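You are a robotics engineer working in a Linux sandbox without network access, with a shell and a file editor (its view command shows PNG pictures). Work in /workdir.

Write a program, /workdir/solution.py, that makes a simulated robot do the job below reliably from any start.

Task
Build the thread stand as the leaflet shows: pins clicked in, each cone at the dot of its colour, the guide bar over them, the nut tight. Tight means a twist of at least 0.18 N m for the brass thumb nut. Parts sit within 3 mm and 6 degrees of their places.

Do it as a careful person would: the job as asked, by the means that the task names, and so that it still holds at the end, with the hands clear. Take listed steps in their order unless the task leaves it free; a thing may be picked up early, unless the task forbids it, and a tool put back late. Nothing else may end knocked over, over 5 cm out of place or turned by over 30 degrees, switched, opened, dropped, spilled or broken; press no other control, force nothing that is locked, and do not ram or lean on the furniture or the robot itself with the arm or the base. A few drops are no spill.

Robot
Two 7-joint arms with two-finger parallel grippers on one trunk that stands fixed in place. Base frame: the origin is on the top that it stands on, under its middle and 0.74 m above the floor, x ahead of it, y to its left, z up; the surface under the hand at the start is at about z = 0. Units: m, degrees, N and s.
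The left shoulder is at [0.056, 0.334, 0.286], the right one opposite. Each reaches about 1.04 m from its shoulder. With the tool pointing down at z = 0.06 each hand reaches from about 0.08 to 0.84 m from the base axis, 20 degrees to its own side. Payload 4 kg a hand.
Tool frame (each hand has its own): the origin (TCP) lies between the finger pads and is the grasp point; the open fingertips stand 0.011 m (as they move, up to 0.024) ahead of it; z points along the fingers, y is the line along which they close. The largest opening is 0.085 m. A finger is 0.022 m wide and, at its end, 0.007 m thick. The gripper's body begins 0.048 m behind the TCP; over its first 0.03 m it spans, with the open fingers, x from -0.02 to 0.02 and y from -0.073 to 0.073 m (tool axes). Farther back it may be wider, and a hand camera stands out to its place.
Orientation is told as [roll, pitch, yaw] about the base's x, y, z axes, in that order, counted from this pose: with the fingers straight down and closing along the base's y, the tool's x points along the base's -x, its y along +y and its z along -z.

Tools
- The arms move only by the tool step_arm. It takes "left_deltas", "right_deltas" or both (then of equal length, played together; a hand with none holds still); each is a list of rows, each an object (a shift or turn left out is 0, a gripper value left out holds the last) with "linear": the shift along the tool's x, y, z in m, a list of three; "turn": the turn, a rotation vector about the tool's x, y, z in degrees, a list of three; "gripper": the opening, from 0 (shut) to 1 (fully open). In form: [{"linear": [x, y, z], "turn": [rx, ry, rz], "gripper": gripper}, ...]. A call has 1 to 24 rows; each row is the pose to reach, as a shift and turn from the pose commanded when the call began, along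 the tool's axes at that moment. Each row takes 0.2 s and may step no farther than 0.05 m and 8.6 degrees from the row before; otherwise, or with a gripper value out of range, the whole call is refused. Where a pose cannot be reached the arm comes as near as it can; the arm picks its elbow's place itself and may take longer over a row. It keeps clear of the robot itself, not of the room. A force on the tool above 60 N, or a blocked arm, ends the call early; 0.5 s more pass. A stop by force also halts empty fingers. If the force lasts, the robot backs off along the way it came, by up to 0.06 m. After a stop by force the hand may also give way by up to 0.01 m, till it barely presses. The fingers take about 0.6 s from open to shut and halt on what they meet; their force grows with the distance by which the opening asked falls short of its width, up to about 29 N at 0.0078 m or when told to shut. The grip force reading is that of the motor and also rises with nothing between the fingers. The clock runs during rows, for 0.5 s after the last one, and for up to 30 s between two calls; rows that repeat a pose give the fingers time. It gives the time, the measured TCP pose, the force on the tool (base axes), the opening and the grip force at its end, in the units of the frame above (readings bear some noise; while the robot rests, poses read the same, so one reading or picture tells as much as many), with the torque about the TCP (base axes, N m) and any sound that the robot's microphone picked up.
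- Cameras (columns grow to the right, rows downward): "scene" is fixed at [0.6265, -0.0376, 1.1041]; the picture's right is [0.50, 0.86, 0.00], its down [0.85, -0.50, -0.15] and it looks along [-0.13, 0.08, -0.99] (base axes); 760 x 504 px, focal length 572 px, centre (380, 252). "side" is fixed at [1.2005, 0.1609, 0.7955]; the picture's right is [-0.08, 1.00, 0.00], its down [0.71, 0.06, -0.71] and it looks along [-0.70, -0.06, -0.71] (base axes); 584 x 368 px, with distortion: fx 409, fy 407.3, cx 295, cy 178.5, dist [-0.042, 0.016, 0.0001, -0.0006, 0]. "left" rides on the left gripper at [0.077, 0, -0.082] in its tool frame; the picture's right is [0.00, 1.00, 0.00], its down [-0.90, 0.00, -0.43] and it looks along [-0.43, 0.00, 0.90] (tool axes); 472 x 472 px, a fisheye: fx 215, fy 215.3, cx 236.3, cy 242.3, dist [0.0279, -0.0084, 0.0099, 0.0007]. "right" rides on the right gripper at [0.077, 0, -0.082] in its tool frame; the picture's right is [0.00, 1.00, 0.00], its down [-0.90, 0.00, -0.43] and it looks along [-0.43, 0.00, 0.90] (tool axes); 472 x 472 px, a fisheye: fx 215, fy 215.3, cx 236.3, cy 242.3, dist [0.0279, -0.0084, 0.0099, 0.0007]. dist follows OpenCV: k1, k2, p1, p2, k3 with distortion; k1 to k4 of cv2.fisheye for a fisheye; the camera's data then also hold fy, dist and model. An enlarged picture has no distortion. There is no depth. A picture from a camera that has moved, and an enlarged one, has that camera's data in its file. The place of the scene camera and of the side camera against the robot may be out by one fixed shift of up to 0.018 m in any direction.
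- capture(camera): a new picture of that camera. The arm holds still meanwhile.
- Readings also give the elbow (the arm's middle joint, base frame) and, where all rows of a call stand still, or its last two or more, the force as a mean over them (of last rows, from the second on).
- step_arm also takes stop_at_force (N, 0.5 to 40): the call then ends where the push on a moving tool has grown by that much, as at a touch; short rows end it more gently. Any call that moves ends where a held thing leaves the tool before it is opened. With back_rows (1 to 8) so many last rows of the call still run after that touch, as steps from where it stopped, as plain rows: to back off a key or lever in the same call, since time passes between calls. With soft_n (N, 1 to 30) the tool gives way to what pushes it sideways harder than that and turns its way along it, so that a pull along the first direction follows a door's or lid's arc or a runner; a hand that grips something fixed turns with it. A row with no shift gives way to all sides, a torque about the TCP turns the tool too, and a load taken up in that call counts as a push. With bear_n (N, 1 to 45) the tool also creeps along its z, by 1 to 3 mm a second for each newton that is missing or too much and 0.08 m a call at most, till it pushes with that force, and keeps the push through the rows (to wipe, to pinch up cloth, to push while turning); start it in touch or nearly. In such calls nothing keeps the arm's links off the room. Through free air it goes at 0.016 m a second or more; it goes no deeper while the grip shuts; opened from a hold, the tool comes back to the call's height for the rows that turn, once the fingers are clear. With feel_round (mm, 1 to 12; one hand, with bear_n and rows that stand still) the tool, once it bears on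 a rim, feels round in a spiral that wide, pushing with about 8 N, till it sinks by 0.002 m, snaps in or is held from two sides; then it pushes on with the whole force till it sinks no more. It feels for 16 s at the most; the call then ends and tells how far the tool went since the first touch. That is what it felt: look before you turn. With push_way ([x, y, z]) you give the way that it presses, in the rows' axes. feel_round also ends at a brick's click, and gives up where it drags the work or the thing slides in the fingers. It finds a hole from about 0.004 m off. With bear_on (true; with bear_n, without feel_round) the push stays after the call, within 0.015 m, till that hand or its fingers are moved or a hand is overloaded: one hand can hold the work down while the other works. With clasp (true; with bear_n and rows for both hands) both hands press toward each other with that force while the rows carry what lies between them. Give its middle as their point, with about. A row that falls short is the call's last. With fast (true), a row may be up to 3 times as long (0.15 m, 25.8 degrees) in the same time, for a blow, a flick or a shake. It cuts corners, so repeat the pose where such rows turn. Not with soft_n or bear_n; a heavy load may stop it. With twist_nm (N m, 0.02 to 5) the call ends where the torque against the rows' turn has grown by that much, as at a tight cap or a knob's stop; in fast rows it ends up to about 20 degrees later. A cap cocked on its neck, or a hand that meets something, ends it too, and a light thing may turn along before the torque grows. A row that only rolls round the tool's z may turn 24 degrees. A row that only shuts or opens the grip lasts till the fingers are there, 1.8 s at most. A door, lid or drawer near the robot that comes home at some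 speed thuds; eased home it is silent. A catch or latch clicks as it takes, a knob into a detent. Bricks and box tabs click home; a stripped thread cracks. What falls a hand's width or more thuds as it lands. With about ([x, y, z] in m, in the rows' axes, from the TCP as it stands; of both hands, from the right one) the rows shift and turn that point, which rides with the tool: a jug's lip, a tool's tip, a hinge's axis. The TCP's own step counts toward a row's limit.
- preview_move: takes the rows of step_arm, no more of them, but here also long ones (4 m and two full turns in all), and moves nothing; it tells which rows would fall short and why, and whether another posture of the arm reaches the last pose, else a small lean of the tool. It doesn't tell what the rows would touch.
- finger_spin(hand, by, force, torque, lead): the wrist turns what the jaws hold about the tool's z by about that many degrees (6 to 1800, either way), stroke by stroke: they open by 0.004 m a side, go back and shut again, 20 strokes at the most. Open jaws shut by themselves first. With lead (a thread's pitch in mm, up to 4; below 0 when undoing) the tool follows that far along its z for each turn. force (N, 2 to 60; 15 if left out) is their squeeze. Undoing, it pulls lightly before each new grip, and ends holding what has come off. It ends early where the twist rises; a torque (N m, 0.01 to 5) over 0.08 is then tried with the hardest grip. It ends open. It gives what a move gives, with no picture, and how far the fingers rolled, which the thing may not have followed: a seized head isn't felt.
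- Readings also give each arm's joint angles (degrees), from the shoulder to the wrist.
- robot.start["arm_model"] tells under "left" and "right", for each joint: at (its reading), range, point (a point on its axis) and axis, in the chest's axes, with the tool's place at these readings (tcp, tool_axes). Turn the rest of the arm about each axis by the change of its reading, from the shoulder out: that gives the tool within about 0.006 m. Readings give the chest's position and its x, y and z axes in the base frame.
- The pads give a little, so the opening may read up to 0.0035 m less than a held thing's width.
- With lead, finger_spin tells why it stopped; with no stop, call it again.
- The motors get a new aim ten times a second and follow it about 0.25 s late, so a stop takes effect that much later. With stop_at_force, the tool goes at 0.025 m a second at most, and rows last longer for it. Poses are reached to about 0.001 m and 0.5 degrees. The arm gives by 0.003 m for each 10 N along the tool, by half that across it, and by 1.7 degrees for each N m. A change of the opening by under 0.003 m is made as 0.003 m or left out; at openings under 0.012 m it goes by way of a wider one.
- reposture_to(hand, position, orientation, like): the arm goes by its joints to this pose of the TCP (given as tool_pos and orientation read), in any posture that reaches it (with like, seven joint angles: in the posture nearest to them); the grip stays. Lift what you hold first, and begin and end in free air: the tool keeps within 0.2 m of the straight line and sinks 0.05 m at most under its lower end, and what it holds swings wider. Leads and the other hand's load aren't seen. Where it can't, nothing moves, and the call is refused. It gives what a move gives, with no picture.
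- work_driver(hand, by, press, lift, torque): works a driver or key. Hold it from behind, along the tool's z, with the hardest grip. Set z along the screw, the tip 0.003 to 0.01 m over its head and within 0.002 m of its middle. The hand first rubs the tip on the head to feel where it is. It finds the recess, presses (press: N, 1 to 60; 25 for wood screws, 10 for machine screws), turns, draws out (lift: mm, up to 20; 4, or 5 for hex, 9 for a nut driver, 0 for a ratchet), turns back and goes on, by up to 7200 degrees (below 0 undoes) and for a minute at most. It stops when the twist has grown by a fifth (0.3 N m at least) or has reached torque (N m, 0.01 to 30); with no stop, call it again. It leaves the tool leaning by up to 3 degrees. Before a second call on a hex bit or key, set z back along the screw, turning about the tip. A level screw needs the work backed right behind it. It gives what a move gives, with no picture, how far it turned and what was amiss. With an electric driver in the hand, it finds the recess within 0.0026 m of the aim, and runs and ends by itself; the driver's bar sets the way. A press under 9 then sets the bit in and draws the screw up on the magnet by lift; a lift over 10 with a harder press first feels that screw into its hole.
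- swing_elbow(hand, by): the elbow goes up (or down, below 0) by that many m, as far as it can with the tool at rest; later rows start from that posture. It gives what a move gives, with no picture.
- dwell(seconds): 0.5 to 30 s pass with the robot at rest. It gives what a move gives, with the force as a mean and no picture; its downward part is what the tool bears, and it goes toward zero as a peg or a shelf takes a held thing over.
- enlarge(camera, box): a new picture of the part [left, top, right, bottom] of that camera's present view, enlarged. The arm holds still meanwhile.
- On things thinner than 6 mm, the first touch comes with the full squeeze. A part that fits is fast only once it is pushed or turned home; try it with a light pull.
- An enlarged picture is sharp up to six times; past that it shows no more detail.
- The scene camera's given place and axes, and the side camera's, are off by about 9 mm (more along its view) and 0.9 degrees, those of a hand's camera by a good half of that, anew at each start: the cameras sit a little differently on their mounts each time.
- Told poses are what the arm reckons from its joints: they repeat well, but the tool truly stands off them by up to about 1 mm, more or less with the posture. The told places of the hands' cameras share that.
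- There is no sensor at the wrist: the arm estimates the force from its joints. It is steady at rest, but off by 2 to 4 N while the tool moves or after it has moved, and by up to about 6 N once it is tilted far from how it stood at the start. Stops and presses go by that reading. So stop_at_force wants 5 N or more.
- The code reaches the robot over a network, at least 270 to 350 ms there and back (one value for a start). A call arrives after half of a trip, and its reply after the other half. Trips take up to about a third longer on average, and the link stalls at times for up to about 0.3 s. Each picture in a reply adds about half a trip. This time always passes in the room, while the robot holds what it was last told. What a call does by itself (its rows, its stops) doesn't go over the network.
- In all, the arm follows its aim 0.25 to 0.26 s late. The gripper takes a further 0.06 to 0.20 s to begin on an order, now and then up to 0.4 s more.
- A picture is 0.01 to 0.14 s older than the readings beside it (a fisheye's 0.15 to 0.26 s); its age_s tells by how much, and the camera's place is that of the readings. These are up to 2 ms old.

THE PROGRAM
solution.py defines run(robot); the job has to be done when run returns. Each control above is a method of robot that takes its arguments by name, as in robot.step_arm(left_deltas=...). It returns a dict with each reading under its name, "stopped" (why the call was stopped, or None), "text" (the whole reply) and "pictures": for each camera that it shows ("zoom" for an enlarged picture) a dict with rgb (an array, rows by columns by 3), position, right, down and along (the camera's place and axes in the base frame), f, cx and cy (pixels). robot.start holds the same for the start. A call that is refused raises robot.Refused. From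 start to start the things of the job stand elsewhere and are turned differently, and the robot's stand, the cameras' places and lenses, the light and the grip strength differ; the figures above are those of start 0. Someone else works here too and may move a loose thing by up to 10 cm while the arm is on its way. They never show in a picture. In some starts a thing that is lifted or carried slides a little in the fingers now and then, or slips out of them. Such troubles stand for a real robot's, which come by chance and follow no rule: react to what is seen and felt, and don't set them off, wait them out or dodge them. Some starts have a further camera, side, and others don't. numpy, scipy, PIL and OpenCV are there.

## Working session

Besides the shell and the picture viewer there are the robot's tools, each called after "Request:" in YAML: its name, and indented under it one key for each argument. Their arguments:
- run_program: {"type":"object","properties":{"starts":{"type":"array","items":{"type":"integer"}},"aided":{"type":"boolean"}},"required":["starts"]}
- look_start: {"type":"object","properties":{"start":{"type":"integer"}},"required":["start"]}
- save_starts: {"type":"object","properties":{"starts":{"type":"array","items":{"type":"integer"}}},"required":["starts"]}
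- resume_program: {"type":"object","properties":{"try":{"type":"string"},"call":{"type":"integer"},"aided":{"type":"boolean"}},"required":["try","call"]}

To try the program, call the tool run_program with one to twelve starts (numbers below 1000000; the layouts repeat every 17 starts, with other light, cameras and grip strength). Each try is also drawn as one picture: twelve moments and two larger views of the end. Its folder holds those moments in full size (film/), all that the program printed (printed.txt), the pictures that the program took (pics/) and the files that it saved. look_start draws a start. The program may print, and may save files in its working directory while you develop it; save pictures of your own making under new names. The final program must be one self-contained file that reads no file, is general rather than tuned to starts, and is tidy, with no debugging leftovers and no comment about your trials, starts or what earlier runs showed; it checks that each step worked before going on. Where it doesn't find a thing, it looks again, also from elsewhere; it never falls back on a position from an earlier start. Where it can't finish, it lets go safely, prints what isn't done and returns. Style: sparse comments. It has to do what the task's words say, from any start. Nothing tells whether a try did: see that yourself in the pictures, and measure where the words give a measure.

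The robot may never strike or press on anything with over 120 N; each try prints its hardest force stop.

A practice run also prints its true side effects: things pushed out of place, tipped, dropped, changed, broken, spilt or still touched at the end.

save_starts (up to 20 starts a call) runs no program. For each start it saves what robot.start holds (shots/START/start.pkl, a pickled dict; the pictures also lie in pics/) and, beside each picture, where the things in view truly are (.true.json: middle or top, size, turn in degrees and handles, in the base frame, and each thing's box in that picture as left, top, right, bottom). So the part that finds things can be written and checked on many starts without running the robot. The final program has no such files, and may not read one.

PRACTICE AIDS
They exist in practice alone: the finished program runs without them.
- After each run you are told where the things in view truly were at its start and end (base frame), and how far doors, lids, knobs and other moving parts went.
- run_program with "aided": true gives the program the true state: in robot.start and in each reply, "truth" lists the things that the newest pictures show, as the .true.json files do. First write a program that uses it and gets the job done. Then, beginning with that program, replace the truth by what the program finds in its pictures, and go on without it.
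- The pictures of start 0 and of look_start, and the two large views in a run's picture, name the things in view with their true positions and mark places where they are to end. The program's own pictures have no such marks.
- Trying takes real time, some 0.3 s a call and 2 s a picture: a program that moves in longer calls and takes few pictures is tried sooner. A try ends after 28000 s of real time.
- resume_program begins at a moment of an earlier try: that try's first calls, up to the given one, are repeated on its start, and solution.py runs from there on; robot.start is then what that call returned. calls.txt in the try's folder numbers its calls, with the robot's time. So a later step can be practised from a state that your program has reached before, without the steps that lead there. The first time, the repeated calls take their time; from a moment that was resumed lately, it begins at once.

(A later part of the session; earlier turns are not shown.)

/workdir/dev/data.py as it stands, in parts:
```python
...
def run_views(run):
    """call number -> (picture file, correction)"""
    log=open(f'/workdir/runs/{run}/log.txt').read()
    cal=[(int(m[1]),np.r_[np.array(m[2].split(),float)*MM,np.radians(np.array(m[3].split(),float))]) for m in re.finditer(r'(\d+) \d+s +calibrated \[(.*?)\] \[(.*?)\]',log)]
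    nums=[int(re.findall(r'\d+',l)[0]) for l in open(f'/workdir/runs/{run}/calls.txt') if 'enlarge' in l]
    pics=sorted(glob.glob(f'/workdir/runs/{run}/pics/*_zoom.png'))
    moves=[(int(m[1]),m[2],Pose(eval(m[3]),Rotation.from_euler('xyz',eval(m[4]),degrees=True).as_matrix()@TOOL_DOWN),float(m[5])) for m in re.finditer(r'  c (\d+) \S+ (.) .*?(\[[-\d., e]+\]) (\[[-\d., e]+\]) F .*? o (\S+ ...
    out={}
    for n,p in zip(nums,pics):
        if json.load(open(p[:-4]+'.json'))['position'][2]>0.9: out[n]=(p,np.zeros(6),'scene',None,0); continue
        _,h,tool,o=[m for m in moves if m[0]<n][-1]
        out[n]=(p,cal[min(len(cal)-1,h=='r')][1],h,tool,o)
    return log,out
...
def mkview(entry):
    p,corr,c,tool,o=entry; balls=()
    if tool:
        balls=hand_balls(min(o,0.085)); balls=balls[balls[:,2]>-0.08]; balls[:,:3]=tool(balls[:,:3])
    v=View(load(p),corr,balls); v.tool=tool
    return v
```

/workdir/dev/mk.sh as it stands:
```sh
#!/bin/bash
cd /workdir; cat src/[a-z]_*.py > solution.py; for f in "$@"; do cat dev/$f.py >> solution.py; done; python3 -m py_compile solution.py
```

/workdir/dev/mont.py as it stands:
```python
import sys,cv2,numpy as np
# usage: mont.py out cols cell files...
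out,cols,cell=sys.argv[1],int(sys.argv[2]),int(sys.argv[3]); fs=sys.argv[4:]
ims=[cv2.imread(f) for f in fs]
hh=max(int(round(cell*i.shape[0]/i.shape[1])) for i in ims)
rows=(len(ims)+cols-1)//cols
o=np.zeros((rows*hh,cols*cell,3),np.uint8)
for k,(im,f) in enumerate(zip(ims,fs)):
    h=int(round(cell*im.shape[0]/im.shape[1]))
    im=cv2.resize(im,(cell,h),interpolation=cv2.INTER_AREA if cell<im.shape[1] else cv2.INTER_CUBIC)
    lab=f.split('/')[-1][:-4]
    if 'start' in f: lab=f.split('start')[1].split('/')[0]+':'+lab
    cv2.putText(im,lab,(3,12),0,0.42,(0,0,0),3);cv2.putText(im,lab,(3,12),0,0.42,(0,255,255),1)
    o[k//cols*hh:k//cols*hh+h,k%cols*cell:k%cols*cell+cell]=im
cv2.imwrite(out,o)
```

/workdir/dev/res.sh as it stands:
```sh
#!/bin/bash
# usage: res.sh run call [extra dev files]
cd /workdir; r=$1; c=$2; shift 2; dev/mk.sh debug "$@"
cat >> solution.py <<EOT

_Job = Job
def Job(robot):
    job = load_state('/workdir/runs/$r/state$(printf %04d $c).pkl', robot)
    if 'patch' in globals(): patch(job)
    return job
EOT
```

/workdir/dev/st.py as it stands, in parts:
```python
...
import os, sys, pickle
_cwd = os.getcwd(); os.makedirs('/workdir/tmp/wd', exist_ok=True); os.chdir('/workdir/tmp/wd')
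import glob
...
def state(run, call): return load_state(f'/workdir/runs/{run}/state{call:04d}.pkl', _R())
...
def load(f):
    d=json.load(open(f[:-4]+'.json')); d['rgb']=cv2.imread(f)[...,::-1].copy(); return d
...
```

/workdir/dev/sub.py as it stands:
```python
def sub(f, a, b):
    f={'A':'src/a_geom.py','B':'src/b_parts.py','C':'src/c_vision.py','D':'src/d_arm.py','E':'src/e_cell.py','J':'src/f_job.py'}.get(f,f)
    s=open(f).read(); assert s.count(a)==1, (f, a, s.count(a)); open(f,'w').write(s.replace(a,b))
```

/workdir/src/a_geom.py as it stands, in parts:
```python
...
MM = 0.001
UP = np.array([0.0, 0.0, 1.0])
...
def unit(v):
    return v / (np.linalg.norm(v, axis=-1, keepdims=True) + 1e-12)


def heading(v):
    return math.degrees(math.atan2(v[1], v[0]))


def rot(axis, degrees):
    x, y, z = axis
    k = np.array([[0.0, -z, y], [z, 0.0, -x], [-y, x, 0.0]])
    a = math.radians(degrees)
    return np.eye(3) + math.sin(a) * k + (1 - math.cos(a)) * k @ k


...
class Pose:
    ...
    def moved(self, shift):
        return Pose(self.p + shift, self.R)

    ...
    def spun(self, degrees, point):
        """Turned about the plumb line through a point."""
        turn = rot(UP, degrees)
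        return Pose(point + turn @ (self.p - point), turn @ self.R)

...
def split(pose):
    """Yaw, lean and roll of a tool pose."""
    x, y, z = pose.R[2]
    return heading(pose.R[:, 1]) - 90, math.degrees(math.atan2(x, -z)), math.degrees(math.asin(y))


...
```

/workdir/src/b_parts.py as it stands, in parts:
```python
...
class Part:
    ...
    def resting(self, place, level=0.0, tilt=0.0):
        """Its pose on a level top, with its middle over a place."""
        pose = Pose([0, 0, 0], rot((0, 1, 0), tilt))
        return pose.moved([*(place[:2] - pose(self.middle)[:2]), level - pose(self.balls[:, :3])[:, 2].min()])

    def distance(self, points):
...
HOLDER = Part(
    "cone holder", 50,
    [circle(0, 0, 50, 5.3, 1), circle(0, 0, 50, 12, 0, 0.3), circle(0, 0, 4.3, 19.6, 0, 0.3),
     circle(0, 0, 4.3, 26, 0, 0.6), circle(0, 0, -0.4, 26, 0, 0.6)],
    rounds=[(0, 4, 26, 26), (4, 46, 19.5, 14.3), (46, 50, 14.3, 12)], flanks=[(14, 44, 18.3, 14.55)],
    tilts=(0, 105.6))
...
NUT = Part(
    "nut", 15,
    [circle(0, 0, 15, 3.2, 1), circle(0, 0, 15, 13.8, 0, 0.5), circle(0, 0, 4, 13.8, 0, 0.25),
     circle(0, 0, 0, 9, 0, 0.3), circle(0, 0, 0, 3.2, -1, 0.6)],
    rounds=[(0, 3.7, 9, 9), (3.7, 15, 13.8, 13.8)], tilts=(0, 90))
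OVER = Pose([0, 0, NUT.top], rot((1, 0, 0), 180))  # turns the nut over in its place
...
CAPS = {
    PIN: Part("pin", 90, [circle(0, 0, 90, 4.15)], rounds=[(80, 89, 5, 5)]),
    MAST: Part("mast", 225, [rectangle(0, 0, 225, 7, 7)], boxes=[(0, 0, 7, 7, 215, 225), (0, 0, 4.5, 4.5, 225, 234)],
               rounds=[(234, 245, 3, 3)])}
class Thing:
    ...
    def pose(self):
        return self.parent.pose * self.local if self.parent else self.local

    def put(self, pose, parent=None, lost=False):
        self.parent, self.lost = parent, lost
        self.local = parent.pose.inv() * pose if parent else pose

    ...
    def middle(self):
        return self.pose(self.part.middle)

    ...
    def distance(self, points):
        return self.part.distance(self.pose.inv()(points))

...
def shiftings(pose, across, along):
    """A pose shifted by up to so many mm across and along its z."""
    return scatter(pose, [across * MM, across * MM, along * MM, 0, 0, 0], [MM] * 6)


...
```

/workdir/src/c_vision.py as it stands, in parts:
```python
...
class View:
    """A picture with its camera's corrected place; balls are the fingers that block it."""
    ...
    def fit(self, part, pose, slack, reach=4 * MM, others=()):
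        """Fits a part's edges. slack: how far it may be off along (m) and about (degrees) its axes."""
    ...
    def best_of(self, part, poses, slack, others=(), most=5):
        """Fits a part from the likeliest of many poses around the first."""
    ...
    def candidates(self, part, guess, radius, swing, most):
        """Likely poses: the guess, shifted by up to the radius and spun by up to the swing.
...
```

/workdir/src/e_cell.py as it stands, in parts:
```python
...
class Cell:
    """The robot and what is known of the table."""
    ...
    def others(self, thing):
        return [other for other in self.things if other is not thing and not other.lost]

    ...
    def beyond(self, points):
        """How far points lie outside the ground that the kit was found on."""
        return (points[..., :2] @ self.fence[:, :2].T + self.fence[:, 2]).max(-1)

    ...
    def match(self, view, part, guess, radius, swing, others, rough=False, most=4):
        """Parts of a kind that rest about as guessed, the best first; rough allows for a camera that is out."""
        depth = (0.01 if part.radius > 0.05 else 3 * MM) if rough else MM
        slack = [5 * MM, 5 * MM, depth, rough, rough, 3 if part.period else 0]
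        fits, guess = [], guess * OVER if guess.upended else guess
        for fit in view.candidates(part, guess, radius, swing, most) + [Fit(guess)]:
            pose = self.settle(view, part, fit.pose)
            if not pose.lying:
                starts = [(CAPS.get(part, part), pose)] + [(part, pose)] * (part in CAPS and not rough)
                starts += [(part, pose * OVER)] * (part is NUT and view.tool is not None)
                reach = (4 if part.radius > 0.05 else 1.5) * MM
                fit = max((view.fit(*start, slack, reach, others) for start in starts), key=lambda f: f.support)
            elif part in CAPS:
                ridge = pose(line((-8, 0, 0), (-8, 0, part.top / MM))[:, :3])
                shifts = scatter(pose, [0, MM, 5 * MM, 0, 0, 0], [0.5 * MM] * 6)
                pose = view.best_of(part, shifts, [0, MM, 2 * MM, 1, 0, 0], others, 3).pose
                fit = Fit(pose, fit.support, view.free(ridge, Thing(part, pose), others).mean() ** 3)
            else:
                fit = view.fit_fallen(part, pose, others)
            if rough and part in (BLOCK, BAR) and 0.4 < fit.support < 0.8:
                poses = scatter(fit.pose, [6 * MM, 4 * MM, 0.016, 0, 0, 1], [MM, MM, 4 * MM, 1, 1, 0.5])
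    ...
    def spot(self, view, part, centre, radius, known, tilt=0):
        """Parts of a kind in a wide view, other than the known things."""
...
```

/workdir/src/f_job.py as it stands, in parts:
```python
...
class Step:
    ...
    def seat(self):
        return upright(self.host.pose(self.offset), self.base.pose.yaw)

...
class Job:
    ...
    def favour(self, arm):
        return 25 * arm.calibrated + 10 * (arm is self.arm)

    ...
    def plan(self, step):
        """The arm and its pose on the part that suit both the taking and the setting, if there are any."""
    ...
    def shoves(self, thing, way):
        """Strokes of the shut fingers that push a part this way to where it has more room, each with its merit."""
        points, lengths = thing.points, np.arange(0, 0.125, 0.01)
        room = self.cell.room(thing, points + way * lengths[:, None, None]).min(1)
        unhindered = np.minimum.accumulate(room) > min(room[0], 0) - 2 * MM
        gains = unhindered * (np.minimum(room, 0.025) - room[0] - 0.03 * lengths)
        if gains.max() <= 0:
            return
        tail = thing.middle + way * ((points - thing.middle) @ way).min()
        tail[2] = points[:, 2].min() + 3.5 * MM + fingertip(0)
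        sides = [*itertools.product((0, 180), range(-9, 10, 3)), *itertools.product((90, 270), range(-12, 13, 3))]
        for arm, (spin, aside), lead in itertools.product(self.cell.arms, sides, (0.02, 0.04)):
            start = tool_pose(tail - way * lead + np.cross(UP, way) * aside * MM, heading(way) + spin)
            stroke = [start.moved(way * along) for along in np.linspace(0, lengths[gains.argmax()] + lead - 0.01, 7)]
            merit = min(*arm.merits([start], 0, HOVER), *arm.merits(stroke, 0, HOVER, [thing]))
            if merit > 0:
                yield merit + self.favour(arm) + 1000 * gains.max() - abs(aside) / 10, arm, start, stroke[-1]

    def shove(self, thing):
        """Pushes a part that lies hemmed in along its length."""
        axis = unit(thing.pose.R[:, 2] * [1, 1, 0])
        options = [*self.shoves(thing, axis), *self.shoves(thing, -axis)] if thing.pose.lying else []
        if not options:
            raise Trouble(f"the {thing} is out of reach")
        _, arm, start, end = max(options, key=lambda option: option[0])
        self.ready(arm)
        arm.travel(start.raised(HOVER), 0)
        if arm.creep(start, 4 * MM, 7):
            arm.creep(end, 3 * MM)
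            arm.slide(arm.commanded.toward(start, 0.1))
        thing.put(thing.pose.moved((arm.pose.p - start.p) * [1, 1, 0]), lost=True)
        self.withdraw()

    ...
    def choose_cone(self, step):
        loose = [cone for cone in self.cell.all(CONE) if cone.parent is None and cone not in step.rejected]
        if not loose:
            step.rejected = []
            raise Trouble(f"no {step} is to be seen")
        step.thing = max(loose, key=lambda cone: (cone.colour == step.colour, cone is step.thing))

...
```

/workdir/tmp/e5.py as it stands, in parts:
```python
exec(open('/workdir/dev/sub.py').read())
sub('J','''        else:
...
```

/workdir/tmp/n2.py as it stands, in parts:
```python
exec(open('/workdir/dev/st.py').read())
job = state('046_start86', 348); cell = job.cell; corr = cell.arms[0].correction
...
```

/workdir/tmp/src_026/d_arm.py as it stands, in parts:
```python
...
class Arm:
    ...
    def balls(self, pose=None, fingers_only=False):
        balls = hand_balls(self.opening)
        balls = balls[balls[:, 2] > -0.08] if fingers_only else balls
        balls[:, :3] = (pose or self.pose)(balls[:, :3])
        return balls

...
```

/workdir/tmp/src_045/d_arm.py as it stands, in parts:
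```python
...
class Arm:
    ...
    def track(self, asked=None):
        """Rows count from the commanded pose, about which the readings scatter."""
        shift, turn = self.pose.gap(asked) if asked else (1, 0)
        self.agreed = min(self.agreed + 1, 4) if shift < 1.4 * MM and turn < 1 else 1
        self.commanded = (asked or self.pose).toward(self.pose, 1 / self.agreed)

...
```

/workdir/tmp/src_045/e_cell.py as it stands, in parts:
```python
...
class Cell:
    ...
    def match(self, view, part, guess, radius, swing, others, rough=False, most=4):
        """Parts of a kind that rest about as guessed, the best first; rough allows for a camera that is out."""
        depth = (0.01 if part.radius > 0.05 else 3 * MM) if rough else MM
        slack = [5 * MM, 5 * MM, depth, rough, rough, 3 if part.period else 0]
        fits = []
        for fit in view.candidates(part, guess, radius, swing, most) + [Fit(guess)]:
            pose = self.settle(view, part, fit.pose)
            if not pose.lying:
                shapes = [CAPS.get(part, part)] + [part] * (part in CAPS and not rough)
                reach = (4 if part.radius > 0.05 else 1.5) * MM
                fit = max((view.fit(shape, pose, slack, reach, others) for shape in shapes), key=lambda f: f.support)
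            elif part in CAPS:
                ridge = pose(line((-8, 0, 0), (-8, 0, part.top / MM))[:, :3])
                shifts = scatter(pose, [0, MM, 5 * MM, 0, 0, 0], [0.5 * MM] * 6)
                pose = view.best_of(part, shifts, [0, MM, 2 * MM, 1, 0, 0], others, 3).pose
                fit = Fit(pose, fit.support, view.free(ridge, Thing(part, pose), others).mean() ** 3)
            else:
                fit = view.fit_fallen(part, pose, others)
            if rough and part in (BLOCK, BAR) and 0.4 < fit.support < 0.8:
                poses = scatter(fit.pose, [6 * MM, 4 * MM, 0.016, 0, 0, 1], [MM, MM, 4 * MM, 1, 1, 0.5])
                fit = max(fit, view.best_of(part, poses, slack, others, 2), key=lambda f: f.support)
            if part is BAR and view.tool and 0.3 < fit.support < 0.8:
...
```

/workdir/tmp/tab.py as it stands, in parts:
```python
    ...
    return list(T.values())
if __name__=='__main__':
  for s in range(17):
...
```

```bash
cd /workdir && grep -E "== mount" runs/046_start88/log.txt | head -7; cat > tmp/h1.py <<'EOF'
exec(open('/workdir/dev/st.py').read())
job = state('046_start88', 130); cell = job.cell; corr = cell.arms[0].correction
os.chdir('/workdir/tmp/wd'); DEPTH[0] = 1
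for s in job.steps[:5]: print(s, s.thing, s.thing.middle.round(3))
step = job.steps[0]; h = step.thing
v = View(load('/workdir/runs/045_start88/pics/186_zoom.png'), corr); v.tool = Pose([0,0,0])
f = cell.spot(v, HOLDER, np.array([.68,.42,.03]), 0.2, cell.others(h), 105.6)
print([(t.middle, heading(t.pose.R[:,2])) for t in f]); h.put(f[0].pose)
print([(str(o), round(o.distance(h.points).min()/MM)) for o in cell.others(h) if o.distance(h.points).min() < 0.1])
print(job.plan(step))
for a in range(0, 360, 30):
    o = list(job.shoves(h, rot(UP, a)[:, 0])); print(a, len(o), max([round(x[0]) for x in o], default=None), end='; ')
EOF
python3 tmp/h1.py
```

```text
28 87s == mount pin
52 129s == mount pin
78 173s == mount pin
104 220s == mount cone holder
130 269s == mount cone holder
152 309s == mount cone holder
173 348s == mount red cone
cone holder cone holder [0.76 0.4  0.03]
cone holder cone holder [0.49 0.47 0.03]
red cone black cone [0.61 0.35 0.05]
yellow cone blue cone [0.54 0.3  0.05]
blue cone yellow cone [0.42 0.39 0.05]
[(array([0.66, 0.44, 0.02]), 145.4417166258498)]
[('black cone', 53), ('red cone', -4)]
(None, None)
0 10 182; 30 0 None; 60 0 None; 90 0 None; 120 0 None; 150 0 None; 180 6 195; 210 5 184; 240 0 None; 270 0 None; 300 0 None; 330 2 199; 
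```

```bash
cd /workdir && nproc; cat > tmp/mc.py <<'EOF'
import os; os.environ['OMP_NUM_THREADS'] = os.environ['OPENBLAS_NUM_THREADS'] = '1'
exec(open('/workdir/dev/st.py').read())
import multiprocessing as mp
os.chdir('/workdir/tmp/wd'); DEPTH[0] = 1
RUNS = [f'039_start{n}' for n in range(69, 81)] + ['046_start82', '046_start88']
def mounts(run): return [int(l.split()[0]) for l in open(f'/workdir/runs/{run}/log.txt') if '== mount' in l]
def case(seed):
    rng = np.random.default_rng(seed); run = RUNS[seed % len(RUNS)]
    k = int(rng.integers(0, 12)); job = state(run, mounts(run)[k]); cell = job.cell; step = job.steps[0]
    if step.colour: job.choose_cone(step)
    t = step.thing; a, b = t.middle, step.seat.p; others = cell.others(t)
    tilt = t.part.tilts[-1] if rng.random() < 0.8 else 0
    for _ in range(200):
        spot = a + (b - a) * rng.random() + np.r_[rng.normal(0, 0.06, 2), 0]
        pose = t.part.resting(spot, 0, tilt).spun(rng.uniform(0, 360), spot)
        gap = lambda p: min(o.distance(p(t.part.balls[:, :3])).min() for o in others)
        if gap(pose) > 0 and cell.beyond(pose(t.part.middle)) < 0.06: break
    if rng.random() < 0.6:
        d = rot(UP, rng.uniform(0, 360))[:, 0] * 2 * MM
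        for _ in range(50):
            if gap(pose.moved(d)) < 0 or cell.beyond(pose.moved(d)(t.part.middle)) > 0.08: break
            pose = pose.moved(d)
    t.put(pose)
    return job, step, t, pose, others
def trial(seed):
    job, step, t, pose, others = case(seed)
    if job.plan(step)[0]: return seed, t.part.name, round(pose.tilt), 'plan'
    axis = unit(pose.R[:, 2] * [1, 1, 0]) if pose.lying else pose.R[:, 0]
    dirs = [a for a in range(0, 360, 30) if any(True for _ in job.shoves(t, rot(UP, a) @ axis))]
    near = [(o.part.name, round(o.distance(t.points).min() / MM)) for o in others if o.distance(t.points).min() < 0.04 and o.parent is None]
    return seed, t.part.name, round(pose.tilt), 'axis' if pose.lying and (0 in dirs or 180 in dirs) else 'any' if dirs else 'none', dirs, near, t.middle[:2].round(2)
if __name__ == '__main__':
    with mp.Pool(os.cpu_count()) as p: R = p.map(trial, range(int(sys.argv[1])), 1)
    import collections
    for k, v in sorted(collections.Counter(r[1:4] for r in R).items()): print(k, v)
    for r in R:
        if r[3] in ('any', 'none'): print(r)
EOF
time timeout 570 python3 tmp/mc.py 160
```

```text
2
('cone', 0, 'plan') 13
('cone', 97, 'any') 1
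('cone', 97, 'axis') 2
('cone', 97, 'plan') 31
('cone holder', 0, 'plan') 9
('cone holder', 106, 'axis') 7
('cone holder', 106, 'plan') 20
('guide bar', 0, 'any') 2
('guide bar', 0, 'plan') 13
('mast', 0, 'plan') 2
('mast', 90, 'any') 2
('mast', 90, 'axis') 1
('mast', 90, 'plan') 6
('nut', 0, 'none') 1
('nut', 0, 'plan') 3
('nut', 90, 'axis') 2
('nut', 90, 'plan') 10
('pin', 0, 'plan') 5
('pin', 90, 'any') 1
('pin', 90, 'axis') 4
('pin', 90, 'none') 1
('pin', 90, 'plan') 24
(3, 'mast', 90, 'any', [210, 240], [('base', 1)], array([0.32, 0.07]))
(7, 'nut', 0, 'none', [], [('base', 1)], array([0.47, 0.03]))
(18, 'guide bar', 0, 'any', [0, 30, 60], [('base', 0)], array([0.25, 0.02]))
(33, 'guide bar', 0, 'any', [0, 30], [('base', 10), ('nut', 4)], array([0.43, 0.02]))
(73, 'mast', 90, 'any', [330], [('pin block', 1)], array([ 0.28, -0.11]))
(79, 'pin', 90, 'none', [], [('pin block', 1)], array([ 0.27, -0.09]))
(88, 'cone', 97, 'any', [330], [('base', 8), ('cone', 22), ('cone', 1)], array([0.52, 0.22]))
(123, 'pin', 90, 'any', [330], [('guide bar', 4)], array([0.21, 0.03]))
real	7m25.751s
user	13m19.385s
sys	0m2.788s
```

```bash
cd /workdir && python3 - <<'EOF'
exec(open('dev/sub.py').read())
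sub('J', '''        points, lengths = thing.points, np.arange(0, 0.125, 0.01)''', '''        points, lengths = thing.points, np.arange(0, 0.165, 0.01)''')
sub('J', '''        tail = thing.middle + way''', '''        worth = 1000 * gains.max() + 40 * abs(way @ thing.pose.R[:, 2])
        tail = thing.middle + way''')
sub('J', '''merit + self.favour(arm) + 1000 * gains.max() - abs(aside) / 10''', '''merit + worth + self.favour(arm) - abs(aside) / 10''')
sub('J', '''        """Pushes a part that lies hemmed in along its length."""
        axis = unit(thing.pose.R[:, 2] * [1, 1, 0])
        options = [*self.shoves(thing, axis), *self.shoves(thing, -axis)] if thing.pose.lying else []
        if not options:
''', '''        """Pushes a part that is hemmed in, along its length where that will do."""
        ways = [rot(UP, heading(thing.pose.R[:, 2]) + turn)[:, 0] for turn in range(0, 360, 15)]
        options = [stroke for way in ways if thing.parent is None for stroke in self.shoves(thing, way)]
        if not options:
            thing.put(thing.pose, lost=True)
''')
EOF
cat > tmp/n3.py <<'EOF'
exec(open('/workdir/dev/st.py').read())
job = state('046_start86', 348); cell = job.cell; corr = cell.arms[0].correction
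os.chdir('/workdir/tmp/wd'); DEPTH[0] = 1
step = job.steps[0]; nut = step.thing; others = cell.others(nut)
for n in (358, 381, 387, 397, 435, 446):
    v = View(load(f'/workdir/runs/045_start86/pics/{n}_zoom.png'), corr); v.tool = Pose([0,0,0])
    ray = v.camera.R[:,2]; c = v.camera.p + ray * (0.008 - v.camera.p[2]) / ray[2]
    for f in v.candidates(NUT, NUT.resting(c), 0.03, 0, 4):
        p = f.pose * OVER; sl = [5*MM,5*MM,MM,0,0,0]
        a, b, d = v.fit(NUT, p, sl, 1.5*MM, others), v.fit(NUT, p, sl, 3*MM, others), v.best_of(NUT, shiftings(p, 3, 0), sl, others, 2)
        print(n, f.pose.p / MM, round(f.support, 2), [round(float(x.support), 2) for x in (a, b, d)], d.pose.p / MM)
EOF
python3 tmp/n3.py
```

```text
358 [463.49 -82.18   0.  ] 0.32 [0.85, 0.85, 0.85] [465.21 -82.25  15.14]
381 [467.33 -82.19   0.  ] 0.18 [0.91, 0.91, 0.91] [465.83 -82.78  14.79]
381 [476.13 -86.99   0.  ] 0.15 [0.16, 0.13, 0.17] [474.73 -87.93  14.96]
381 [471.33 -80.19   0.  ] 0.1 [0.13, 0.13, 0.34] [467.52 -82.11  15.03]
387 [467.1  -80.99   0.  ] 0.21 [0.34, 0.89, 0.89] [466.11 -82.7   14.86]
387 [473.1  -83.39   0.  ] 0.14 [0.15, 0.15, 0.18] [471.79 -81.37  14.95]
397 [465.37 -80.45   0.  ] 0.25 [0.86, 0.86, 0.86] [465.77 -82.41  14.71]
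397 [461.37 -74.85   0.  ] 0.15 [0.19, 0.17, 0.18] [461.91 -77.34  15.09]
435 [467.   -80.89   0.  ] 0.21 [0.87, 0.87, 0.87] [466.05 -82.6   14.71]
435 [473.   -82.89   0.  ] 0.14 [0.2, 0.19, 0.2] [471.7  -83.79  15.02]
446 [465.57 -80.71   0.  ] 0.26 [0.87, 0.87, 0.87] [465.77 -82.49  14.83]
446 [461.17 -75.11   0.  ] 0.14 [0.19, 0.18, 0.16] [462.32 -77.21  14.94]
```

```bash
cd /workdir && python3 - <<'EOF'
exec(open('dev/sub.py').read())
sub('E', '''                starts = [(CAPS.get(part, part), pose)] + [(part, pose)] * (part in CAPS and not rough)
                starts += [(part, pose * OVER)] * (part is NUT and view.tool is not None)
                reach = (4 if part.radius > 0.05 else 1.5) * MM
                fit = max((view.fit(*start, slack, reach, others) for start in starts), key=lambda f: f.support)
''', '''                shapes = [CAPS.get(part, part)] + [part] * (part in CAPS and not rough)
                reach = (4 if part.radius > 0.05 else 1.5) * MM
                fit = max((view.fit(shape, pose, slack, reach, others) for shape in shapes), key=lambda f: f.support)
                if part is NUT and view.tool:
                    fit = max(fit, view.fit(part, pose * OVER, slack, 2 * reach, others), key=lambda f: f.support)
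''')
EOF
python3 tmp/n2.py
cat > tmp/n4.py <<'EOF'
exec(open('/workdir/dev/st.py').read())
os.chdir('/workdir/tmp/wd'); DEPTH[0] = 1
for run in [f'038_start{n}' for n in range(57, 69)] + [f'039_start{n}' for n in range(69, 81)]:
    log, views = run_views(run)
    m = re.search(r'(\d+) \d+s +refind nut .*sup (\S+)', log)
    if not m: continue
    v = mkview(views[int(m[1])]); ray = v.camera.R[:,2]; c = v.camera.p + ray * (0.008 - v.camera.p[2]) / ray[2]
    cell = Cell.__new__(Cell); cell.things = []
    f = cell.match(v, NUT, NUT.resting(c), 0.03, 8, [])
    o = v.fit(NUT, f[0].pose * OVER, [5*MM,5*MM,MM,0,0,0], 3*MM).support if f else 0
    print(run[-2:], m[2], [(round(x.pose.tilt), round(float(x.support), 2)) for x in f[:1]], round(float(o), 2), end=' | ')
EOF
python3 tmp/n4.py
```

```text
345 [(0, np.float64(1.0), np.float64(0.63), array([ 0.45, -0.04,  0.  ]))]
356 [(0, array([ 0.47, -0.08,  0.01]))]
358 [(180, np.float64(0.85), np.float64(0.62), array([ 0.47, -0.08,  0.01]))]
381 [(180, np.float64(0.91), np.float64(0.62), array([ 0.47, -0.08,  0.01]))]
383 [(0, array([ 0.47, -0.08,  0.01]))]
387 [(180, np.float64(0.89), np.float64(0.62), array([ 0.47, -0.08,  0.01]))]
390 [(0, array([ 0.47, -0.08,  0.01]))]
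397 [(180, np.float64(0.86), np.float64(0.61), array([ 0.47, -0.08,  0.01]))]
435 [(180, np.float64(0.87), np.float64(0.61), array([ 0.47, -0.08,  0.01]))]
446 [(180, np.float64(0.87), np.float64(0.61), array([ 0.47, -0.08,  0.01]))]
15.821226596832275 ('left', (59.99999999999994, 65.0, 1.4033418597069752e-14), array([-16.63,  -0.  ,  -6.76]), 65.0)
lying settle 90.0
57 1.0 [(0, 1.0)] 0.37 | 58 0.99 [(0, 0.99)] 0.37 | 59 0.98 [(0, 0.97)] 0.37 | 60 0.99 [(0, 1.0)] 0.42 | 61 1.0 [(0, 1.0)] 0.38 | 62 1.0 [(0, 1.0)] 0.43 | 63 1.0 [(0, 1.0)] 0.41 | 64 0.99 [(0, 0.99)] 0.37 | 65 0.99 [(0, 0.99)] 0.35 | 66 0.98 [(0, 0.98)] 0.41 | 67 1.0 [(0, 1.0)] 0.37 | 68 1.0 [(0, 1.0)] 0.4 | 69 0.99 [(0, 1.0)] 0.4 | 70 0.99 [(0, 0.99)] 0.37 | 71 1.0 [(0, 1.0)] 0.39 | 72 0.99 [(0, 0.99)] 0.43 | 73 0.99 [(0, 0.99)] 0.39 | 74 1.0 [(0, 1.0)] 0.36 | 75 0.99 [(0, 0.99)] 0.48 | 76 0.99 [(0, 0.99)] 0.37 | 77 1.0 [(0, 1.0)] 0.39 | 78 1.0 [(0, 0.99)] 0.39 | Traceback (most recent call last):
  File "/workdir/tmp/n4.py", line 7, in <module>
    v = mkview(views[int(m[1])]); ray = v.camera.R[:,2]; c = v.camera.p + ray * (0.008 - v.camera.p[2]) / ray[2]
               ~~~~~^^^^^^^^^^^
KeyError: 348
```

```bash
cd /workdir && cat > dev/x10.py <<'EOF'
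def patch(job):
    job.cell.reply = job.cell.robot.start
    for arm in job.cell.arms: arm.track()
    step = job.steps[0]
    if step.colour: job.choose_cone(step)
    step.thing.put(step.thing.pose, lost=True)
EOF
dev/res.sh 046_start86 348 x10; sed -n '305,314p' runs/045_start86/calls.txt | tr '\n' ';'; echo; sed -n '150,165p' runs/045_start88/calls.txt | tr '\n' ';'
```

```text
305 660.6 s step_arm;306 661.0 s enlarge;307 662.9 s step_arm;308 664.4 s step_arm;309 668.2 s step_arm;310 670.0 s step_arm;311 671.9 s step_arm;312 676.1 s step_arm;313 676.6 s enlarge;314 684.4 s step_arm;
150 337.8 s step_arm;151 339.2 s step_arm;152 342.7 s step_arm;153 344.3 s step_arm;154 346.0 s step_arm;155 349.2 s step_arm;156 349.6 s enlarge;157 357.1 s step_arm;158 358.9 s step_arm;159 361.3 s step_arm;160 363.6 s step_arm;161 365.9 s step_arm;162 368.4 s step_arm;163 370.6 s step_arm;164 372.9 s step_arm;165 376.8 s reposture_to;
```

Request:
resume_program:
  try: "045_start86"
  call: 312

```text
start 86: the program ran to its end; ended at 1128 s after 133 calls; force stops 0; side effects: none; picture: runs/047_start86/film.png
truly, at the start (base frame, m): thread stand base middle [0.389, 0.134, 0.024], turned 84.0 degrees; cone holder middle [0.463, 0.331, 0.025], turned 140.0 degrees; red thread cone middle [0.74, 0.349, 0.053], turned 170.0 degrees; cone holder middle [0.637, 0.154, 0.025], turned -40.0 degrees; yellow thread cone middle [0.518, 0.406, 0.053], turned 102.0 degrees; cone holder middle [0.766, 0.234, 0.025], turned -13.0 degrees; blue thread cone middle [0.552, 0.233, 0.053], turned 32.0 degrees; square mast middle [0.377, -0.115, 0.127], turned 49.0 degrees; thread guide bar middle [0.228, -0.069, 0.019], turned 63.0 degrees; spool pin middle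 [0.281, -0.226, 0.051], turned 49.0 degrees; spool pin middle [0.311, -0.191, 0.051], turned 49.0 degrees; spool pin middle [0.342, -0.155, 0.051], turned 49.0 degrees; brass thumb nut middle [0.45, -0.043, 0.008], turned 149.0 degrees; pin block middle [0.33, -0.169, 0.013], turned 49.0 degrees; black thread cone middle [0.647, 0.315, 0.053], turned 45.0 degrees; wooden rest middle [0.235, -0.073, 0.007], turned 63.0 degrees
truly, at the end (base frame, m): thread stand base middle [0.389, 0.134, 0.024], turned 84.0 degrees; cone holder middle [0.408, 0.132, 0.045], turned 57.0 degrees; red thread cone middle [0.4, 0.054, 0.078], turned -46.0 degrees; cone holder middle [0.399, 0.055, 0.045], turned 145.0 degrees; yellow thread cone middle [0.407, 0.132, 0.078], turned -78.0 degrees; cone holder middle [0.416, 0.21, 0.045], turned -128.0 degrees; blue thread cone middle [0.416, 0.21, 0.078], turned 97.0 degrees; square mast middle [0.343, 0.139, 0.143], turned 174.0 degrees; thread guide bar middle [0.373, 0.135, 0.25], turned 83.0 degrees; spool pin middle [0.4, 0.054, 0.052], turned -143.0 degrees; spool pin middle [0.407, 0.132, 0.051], turned -136.0 degrees; spool pin middle [0.415, 0.21, 0.051], turned -137.0 degrees; brass thumb nut middle [0.343, 0.139, 0.262], turned 166.0 degrees; thread stand leaflet middle [0.391, 0.544, 0.133], turned 49.0 degrees
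Trouble with the nut: the nut is not between the fingers.
```

```bash
cd /workdir; grep -v "^  c " runs/047_start86/log.txt | cut -c1-170 | head -70; ls runs/047_start86/*.jpg | sed 's/.*\///' | tr '\n' ' '
```

```text
348 676s == mount nut
348 676s -> seek nut 
350 681s     finds best_of nut [0. 0. 0.] [0. 0. 0.] sup 0.0 seen 0.0
350 681s     spot nut [465.6  -83.18   0.  ] tilt 0 dz -0.6 sup 0.95 seen 0.63 
350 681s     spot nut lying nothing
350 681s   at nut [465.6  -83.18   0.  ] 0 tilt 0
350 681s   plan left [-0.  0.  0.] hold [0. 0. 0.] [ 0.  0. 26.] [465.6  -83.18   0.  ]
355 696s     refind nut [-0.31  0.73 15.  ] tilt 180 dz -0.1 sup 0.84 seen 0.62 
355 696s   plan left [60. 65.  0.] hold [   0. -115.   -0.] [-16.63  -0.    -6.76] [465.28 -82.46  15.  ]
362 716s     refind nut [0.23 0.6  0.  ] tilt 180 dz -0.2 sup 0.91 seen 0.61 
367 724s     gauge fit nut [-0.39 -0.31 -0.44] [-0.12  0.03  0.  ] sup 0.91 seen 0.6
367 724s     gauge best_of nut [-0.72 -0.81 -1.88] [-0.38  0.21  0.  ] sup 0.91 seen 0.61
367 724s -> put_down nut
379 748s     gauge fit nut [-0.1  -0.21 -0.11] [-0.07  0.04  0.22] sup 0.81 seen 0.6
379 748s     gauge best_of nut [-0.11 -0.22 -0.12] [-0.08  0.04  0.22] sup 0.81 seen 0.6
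385 761s   plan left [ 60. -25.   0.] hold [-180.   65.    0.] [-16.63   0.    21.76] [622.08 136.81  13.44]
388 777s     refind nut [ 2.41 -2.52  0.36] tilt 90 dz 0.7 sup 0.67 seen 0.67 
393 786s     gauge fit nut [-0.13 -0.13 -0.64] [ 0.42 -0.21  0.34] sup 0.77 seen 0.56
393 786s     gauge best_of nut [ 0.07  0.05 -0.58] [ 1.23 -0.6  -0.11] sup 0.77 seen 0.56
393 786s -> put_down nut
406 811s     gauge fit nut [ 0.15  0.02 -0.02] [ 0.22 -0.19 -0.  ] sup 0.93 seen 0.55
406 811s     gauge best_of nut [ 0.15  0.02 -0.02] [ 0.22 -0.19 -0.  ] sup 0.93 seen 0.55
412 824s   plan left [-180.    0.    0.] hold [-240.    0.    0.] [ 0.  0. 26.] [678.94 190.87   1.08]
419 836s     refind nut [ 0.29  0.31 -1.08] tilt 0 dz -0.1 sup 1.0 seen 0.63 
422 841s     fetch fit nut [ 0.11 -0.14 -0.01] [ 0.    0.01 -0.  ] sup 0.03 seen 0.63
422 841s !! TROUBLE in fetch the nut is not between the fingers
422 841s -> recover nut
424 845s   plan left [60.  0.  0.] hold [0. 0. 0.] [ 0.  0. 26.] [679.23 191.18   0.  ]
428 854s     refind nut  nothing
428 854s -> seek nut
430 858s     spot nut [750.18 179.91   0.  ] tilt 0 dz -0.0 sup 0.95 seen 0.63 
430 858s     spot nut lying nothing
430 858s   at nut [750.18 179.91   0.  ] 0 tilt 0
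430 858s   plan left [20.  0.  0.] hold [20.  0.  0.] [ 0.  0. 26.] [750.18 179.91   0.  ]
432 866s     refind nut [-0.35 -0.53  0.  ] tilt 0 dz -0.6 sup 1.0 seen 0.63 
435 872s     fetch fit nut [-0.07  0.22 -0.26] [-0.04  0.14 -0.  ] sup 0.98 seen 0.63
440 886s     gauge fit nut [ 0.25 -0.15 -0.18] [0.25 0.23 0.  ] sup 0.95 seen 0.56
440 886s     gauge best_of nut [-1.19  0.15 -1.58] [ 0.37  1.42 -0.  ] sup 0.88 seen 0.56
441 886s     fit_base fit base [-0.44  0.08  0.09] [ 0.   -0.    0.02] sup 0.87 seen 0.52
442 886s     survey_host best_of stud [-0.  0.  0.] [0.26 0.85 0.  ] sup 0.61 seen 0.93
446 895s   entered [0.15 0.4  6.29] 0.3 F [-1.5 -1.1 -0.4]
447 895s     fit_base fit base [-0.03  0.07  0.03] [ 0. -0. -0.] sup 0.99 seen 0.46
451 962s     seen_in_seat best_of nut [-3.07  1.12 -0.63] [-0.   -0.17 -0.  ] sup 0.99 seen 0.63
451 962s   nut height 2.961
461 1090s   twist 0.25
466 1099s   twist 0.41
468 1100s     seen_in_seat best_of nut [-0.27 -0.92  0.84] [-0.01  0.02 -0.  ] sup 0.96 seen 0.63
468 1100s   nut height 0.84
469 1100s     fit_base fit base [-0.98 -0.34 -0.06] [-0.   -0.    0.57] sup 0.78 seen 0.09
470 1100s     seen_in_seat best_of guide bar [ 0.09 -1.33 -0.25] [-0.01 -2.77 -1.12] sup 1.0 seen 0.93
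470 1100s   errors [-1.3  -3.12 -0.49] -1.071
477 1119s     fit_base fit base [-0.2  -0.43 -0.04] [ 0.   -0.    0.59] sup 0.89 seen 0.15
478 1119s     seen_in_seat best_of guide bar [-2.99  2.56  0.01] [ 0.05 -0.45 -0.28] sup 0.98 seen 0.65
478 1119s   errors [ 0.93  0.09 -0.36] -1.355
478 1119s -> leave
v350_finds_bes_nut.jpg v350_spot_nut.jpg v355_refind_nut.jpg v362_refind_nutL.jpg v367_gauge_bes_nut.jpg v367_gauge_fit_nut.jpg v379_gauge_bes_nut.jpg v379_gauge_fit_nut.jpg v388_refind_nutL.jpg v393_gauge_bes_nut.jpg v393_gauge_fit_nut.jpg v406_gauge_bes_nut.jpg v406_gauge_fit_nut.jpg v419_refind_nut.jpg v422_fetch_fit_nut.jpg v428_refind_nut.jpg v430_spot_nut.jpg v432_refind_nut.jpg v435_fetch_fit_nut.jpg v440_gauge_bes_nut.jpg v440_gauge_fit_nut.jpg v441_fit_base_fit_base.jpg v442_survey_host_bes_stud.jpg v447_fit_base_fit_base.jpg v451_seen_in_seat_bes_nut.jpg v468_seen_in_seat_bes_nut.jpg v469_fit_base_fit_base.jpg v470_seen_in_seat_bes_guid.jpg v477_fit_base_fit_base.jpg v478_seen_in_seat_bes_guid.jpg 
```

```bash
cd /workdir && r=runs/047_start86; python3 dev/mont.py tmp/m.jpg 4 250 $r/{v362_refind_nutL,v367_gauge_fit_nut,v388_refind_nutL,v393_gauge_fit_nut,v419_refind_nut,v422_fetch_fit_nut,v430_spot_nut,v468_seen_in_seat_bes_nut}.jpg; dev/res.sh 046_start88 130 x10
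```

```text
(no output)
```

View /workdir/tmp/m.jpg

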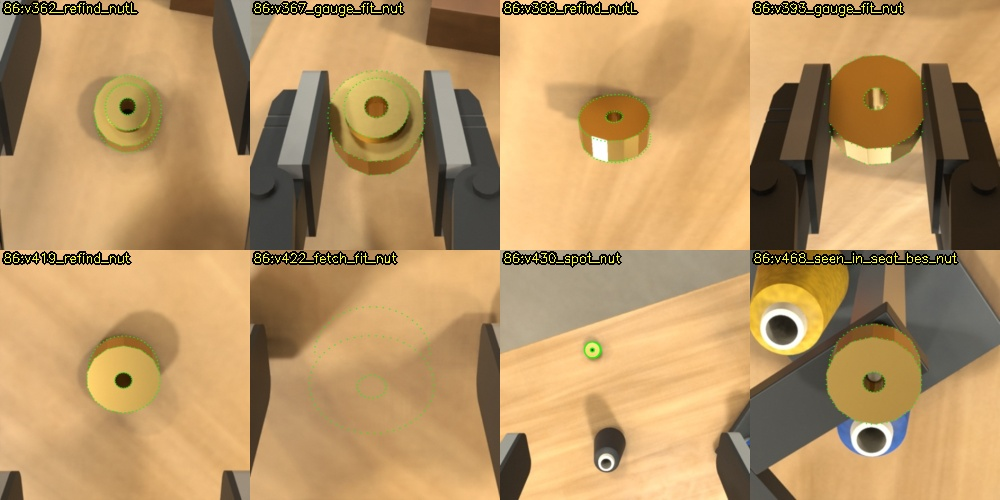

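Request:
resume_program:
  try: "045_start88"
  call: 155

```text
start 88: the program ran to its end; ended at 1158 s after 291 calls; force stops 0; side effects: none; picture: runs/048_start88/film.png
truly, at the start (base frame, m): thread stand base middle [0.402, 0.132, 0.024], turned -108.0 degrees; cone holder middle [0.558, 0.017, 0.025], turned 90.0 degrees; red thread cone middle [0.65, 0.493, 0.053], turned -15.0 degrees; cone holder middle [0.491, 0.476, 0.025], turned 52.0 degrees; yellow thread cone middle [0.419, 0.39, 0.053], turned -100.0 degrees; cone holder middle [0.759, 0.406, 0.025], turned 77.0 degrees; blue thread cone middle [0.539, 0.3, 0.053], turned 125.0 degrees; square mast middle [0.319, -0.063, 0.127], turned 61.0 degrees; thread guide bar middle [0.137, -0.038, 0.019], turned 54.0 degrees; spool pin middle [0.248, -0.192, 0.051], turned 61.0 degrees; spool pin middle [0.271, -0.151, 0.051], turned 61.0 degrees; spool pin middle [0.294, -0.11, 0.051], turned 61.0 degrees; brass thumb nut middle [0.439, -0.047, 0.008], turned -108.0 degrees; thread stand leaflet middle [0.292, 0.5, 0.133], turned 45.0 degrees; black thread cone middle [0.612, 0.35, 0.053], turned 45.0 degrees; pin block middle [0.284, -0.126, 0.013], turned 61.0 degrees
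truly, at the end (base frame, m): thread stand base middle [0.402, 0.132, 0.024], turned -108.0 degrees; cone holder middle [0.408, 0.212, 0.045], turned 99.0 degrees; red thread cone middle [0.407, 0.212, 0.078], turned -77.0 degrees; cone holder middle [0.36, 0.064, 0.045], turned -109.0 degrees; yellow thread cone middle [0.384, 0.137, 0.078], turned -148.0 degrees; cone holder middle [0.384, 0.138, 0.045], turned -86.0 degrees; blue thread cone middle [0.361, 0.063, 0.078], turned -23.0 degrees; square mast middle [0.445, 0.119, 0.143], turned -108.0 degrees; thread guide bar middle [0.416, 0.129, 0.25], turned -110.0 degrees; spool pin middle [0.407, 0.212, 0.051], turned -160.0 degrees; spool pin middle [0.384, 0.138, 0.051], turned -52.0 degrees; spool pin middle [0.36, 0.064, 0.051], turned -129.0 degrees; brass thumb nut middle [0.444, 0.119, 0.263], turned -118.0 degrees; thread stand leaflet middle [0.293, 0.5, 0.133], turned 46.0 degrees
Trouble with the red cone: the red cone slipped out of the fingers.
Trouble with the red cone: the red cone slipped out of the fingers.
```

```bash
cd /workdir && grep -v "^  c " runs/048_start88/log.txt | grep -E "^[0-9]+ [0-9]+s (->|==|!!|  no plan|  plan|  at|  errors)" | cut -c1-150 | head -42; p=runs/045_start82/pics; python3 - <<'EOF'
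import json,glob
fs=sorted(glob.glob('/workdir/runs/045_start82/pics/*_zoom.json'))
out=[]
for f in fs:
    d=json.load(open(f)); 
    if d['position'][2]>0.42: out.append(f"{f[-13:-10]}:{'S' if d['position'][2]>0.9 else '%.2f,%.2f'%tuple(d['position'][:2])}")
print(*out)
EOF
```

```text
130 349s == mount cone holder
130 349s -> seek cone holder 
151 405s   at cone holder [676.5  426.81  26.14] -36 tilt 106
151 405s   no plan
151 405s -> shove cone holder
156 435s -> seek cone holder
162 452s   at cone holder [727.24 416.47  26.14] -24 tilt 106
162 452s   plan left [-24. -21.   0.] hold [-180.   85.    0.] [-11.38   0.    27.06] [727.24 416.47  26.14]
172 493s -> put_down cone holder
182 522s   plan left [-120.   61.    0.] hold [  0. -45.   0.] [-11.52   0.    44.56] [603.75 163.63  24.5 ]
220 591s == mount cone holder
220 591s   plan left [80.  0.  0.] hold [80.  0.  0.] [ 0.  0. 38.] [490.22 473.17   0.  ]
248 645s == mount red cone
248 645s   plan left [60.  0.  0.] hold [60.  0.  0.] [ 0.  0. 80.] [647.58 488.39   0.  ]
259 669s !! TROUBLE in bring the red cone slipped out of the fingers
259 669s -> recover red cone
261 673s -> seek red cone 
263 677s   at red cone [651.04 493.23   0.  ] 0 tilt 0
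263 677s   plan left [-260.    0.    0.] hold [-260.    0.    0.] [ 0.  0. 80.] [651.04 493.23   0.  ]
271 695s !! TROUBLE in bring the red cone slipped out of the fingers
271 695s -> recover red cone
274 700s -> seek red cone 
276 705s   at red cone [654.19 493.56   0.  ] 0 tilt 0
276 705s   plan left [-220.    0.    0.] hold [-220.    0.    0.] [ 0.  0. 80.] [654.19 493.56   0.  ]
296 745s == mount yellow cone
296 745s   plan left [-200.  -12.    0.] hold [-200.  -12.    0.] [ 0.  0. 80.] [419.05 386.54   0.  ]
315 782s == mount blue cone
315 782s   plan left [40.  0.  0.] hold [40.  0.  0.] [ 0.  0. 80.] [537.89 296.48   0.  ]
337 826s == mount mast
337 826s   plan left [61.  0.  0.] hold [0. 0. 0.] [  0.   0. 208.] [319.32 -63.79   4.  ]
359 868s == mount guide bar
359 868s   plan left [-216.  -12.    0.] hold [ 90. -12.   0.] [-0.   -9.18 27.56] [117.1  -18.23  14.  ]
380 905s   errors [-0.96 -2.76 -1.35] 0.001
380 905s == mount nut
380 905s   plan left [0. 0. 0.] hold [0. 0. 0.] [ 0.  0. 26.] [438.47 -45.02   0.  ]
416 1144s   errors [-1.16 -1.3  -0.65] -1.896
416 1144s -> leave
006:S 007:S 009:S 243:0.33,0.15 245:0.31,0.11 248:S 249:S 250:S 252:S 253:S 254:S 255:S 258:0.46,0.12 260:0.26,0.22 264:0.47,0.38 266:0.73,0.51 268:0.72,0.23 270:0.55,-0.08 275:0.29,-0.22 277:0.19,-0.03 281:0.30,0.11 286:0.33,0.15 289:S 290:S 291:S 292:S 293:S 294:S 295:S 298:0.46,0.12 301:0.26,0.22 303:0.47,0.38 305:0.73,0.51 307:0.71,0.23 309:0.55,-0.08 314:0.29,-0.22 316:0.19,-0.03 320:0.31,0.11 324:0.33,0.15 328:S 329:S 330:S 331:S 332:S 333:S 334:S 337:0.46,0.12 339:0.26,0.22 342:0.47,0.38 345:0.73,0.51 347:0.72,0.23 349:0.55,-0.08 353:0.29,-0.23 355:0.19,-0.02 360:0.31,0.11 364:0.33,0.15 367:S 368:S 369:S 370:S 371:S 372:S 373:S 376:0.46,0.12 379:0.26,0.22 509:0.45,-0.08 531:0.29,0.17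 545:0.39,0.09 546:0.39,0.09 547:0.39,0.09
```

```bash
cd /workdir && sed -n '/^248 645s   plan/,/recover red/p' runs/048_start88/log.txt | cut -c1-200; p=runs/045_start82/pics; ls $p/*_zoom.png | sed 's/.*\///;s/_zoom.png//' | awk '$1>376 && $1<410' | tr '\n' ' '; python3 dev/mont.py tmp/m.jpg 3 330 $p/{243,245,260,376,379}_zoom.png $(ls $p/*_zoom.png | awk -F/ '{n=substr($4,1,3)+0} n>379' | head -1)
```

```text
248 645s   plan left [60.  0.  0.] hold [60.  0.  0.] [ 0.  0. 80.] [647.58 488.39   0.  ]
  c 249 step_arm l 24  [0.58, 0.3907, 0.1663] [0.2, 0.1, 109.7] F [-0.7, -0.9, -0.6] Tz -0.07 o 0.068 0 q -20 38 -23 82 16 63 65 
  c 250 step_arm l 9  [0.6476, 0.4877, 0.1608] [0.0, -0.4, 60.0] F [-0.4, -0.3, -0.6] Tz -0.1 o 0.068 0 q -30 52 -34 60 28 75 119 
  c 251 swing_elb l 0 {'by': 0.3} [0.6476, 0.4873, 0.1606] [0.0, -0.4, 60.0] F [-0.5, -0.5, 0.5] Tz -0.07 o 0.068 0 q -23 49 -18 61 14 72 126 ['left hand out of reach, approached as far as the arm can
  c 252 step_arm l 1  [0.6473, 0.4886, 0.1594] [-0.2, 0.3, 60.0] F [-0.4, -1.0, -0.4] Tz -0.09 o 0.068 0 q -23 49 -18 60 14 72 127 
253 658s     refind cone [2.64 4.31 0.  ] tilt 0 dz -1.2 sup 0.98 seen 0.91 red
  c 254 step_arm l 1  [0.6503, 0.4934, 0.1457] [-0.2, 0.3, 60.0] F [0.3, -0.5, -0.1] Tz -0.15 o 0.068 0 q -24 50 -18 60 14 71 127 
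  c 255 step_arm l 14 {'stop_at_force': 10} [0.6498, 0.4926, 0.0798] [0.3, 0.1, 60.0] F [0.7, -0.3, 0.1] Tz 0.02 o 0.068 0 q -23 54 -17 65 16 63 126 
256 663s     fetch fit cone [-0.09  0.81 -0.57] [ 0.27 -0.18 -0.  ] sup 0.66 seen 0.87
  c 257 step_arm l 2  [0.6496, 0.4927, 0.0799] [0.3, 0.1, 60.0] F [0.4, 0.0, -0.1] Tz 0.06 o 0.0448 45 q -23 54 -17 65 16 63 126 
  c 258 step_arm l 3  [0.6502, 0.4925, 0.1103] [0.3, 0.1, 60.0] F [-0.6, 0.0, -1.6] Tz -0.07 o 0.0448 44 q -23 52 -16 63 14 67 127 
  c 259 step_arm l 19  [0.6376, 0.4786, 0.2294] [0.0, -0.1, 59.5] F [-0.3, 0.4, 0.8] Tz -0.1 o 0.0321 2 q -22 44 -18 57 13 81 128 ['heard: thud', 'stopped in row 6 (left hand): the held thing left the
259 669s !! TROUBLE in bring the red cone slipped out of the fingers
259 669s -> recover red cone
379 385 390 395 408 
```

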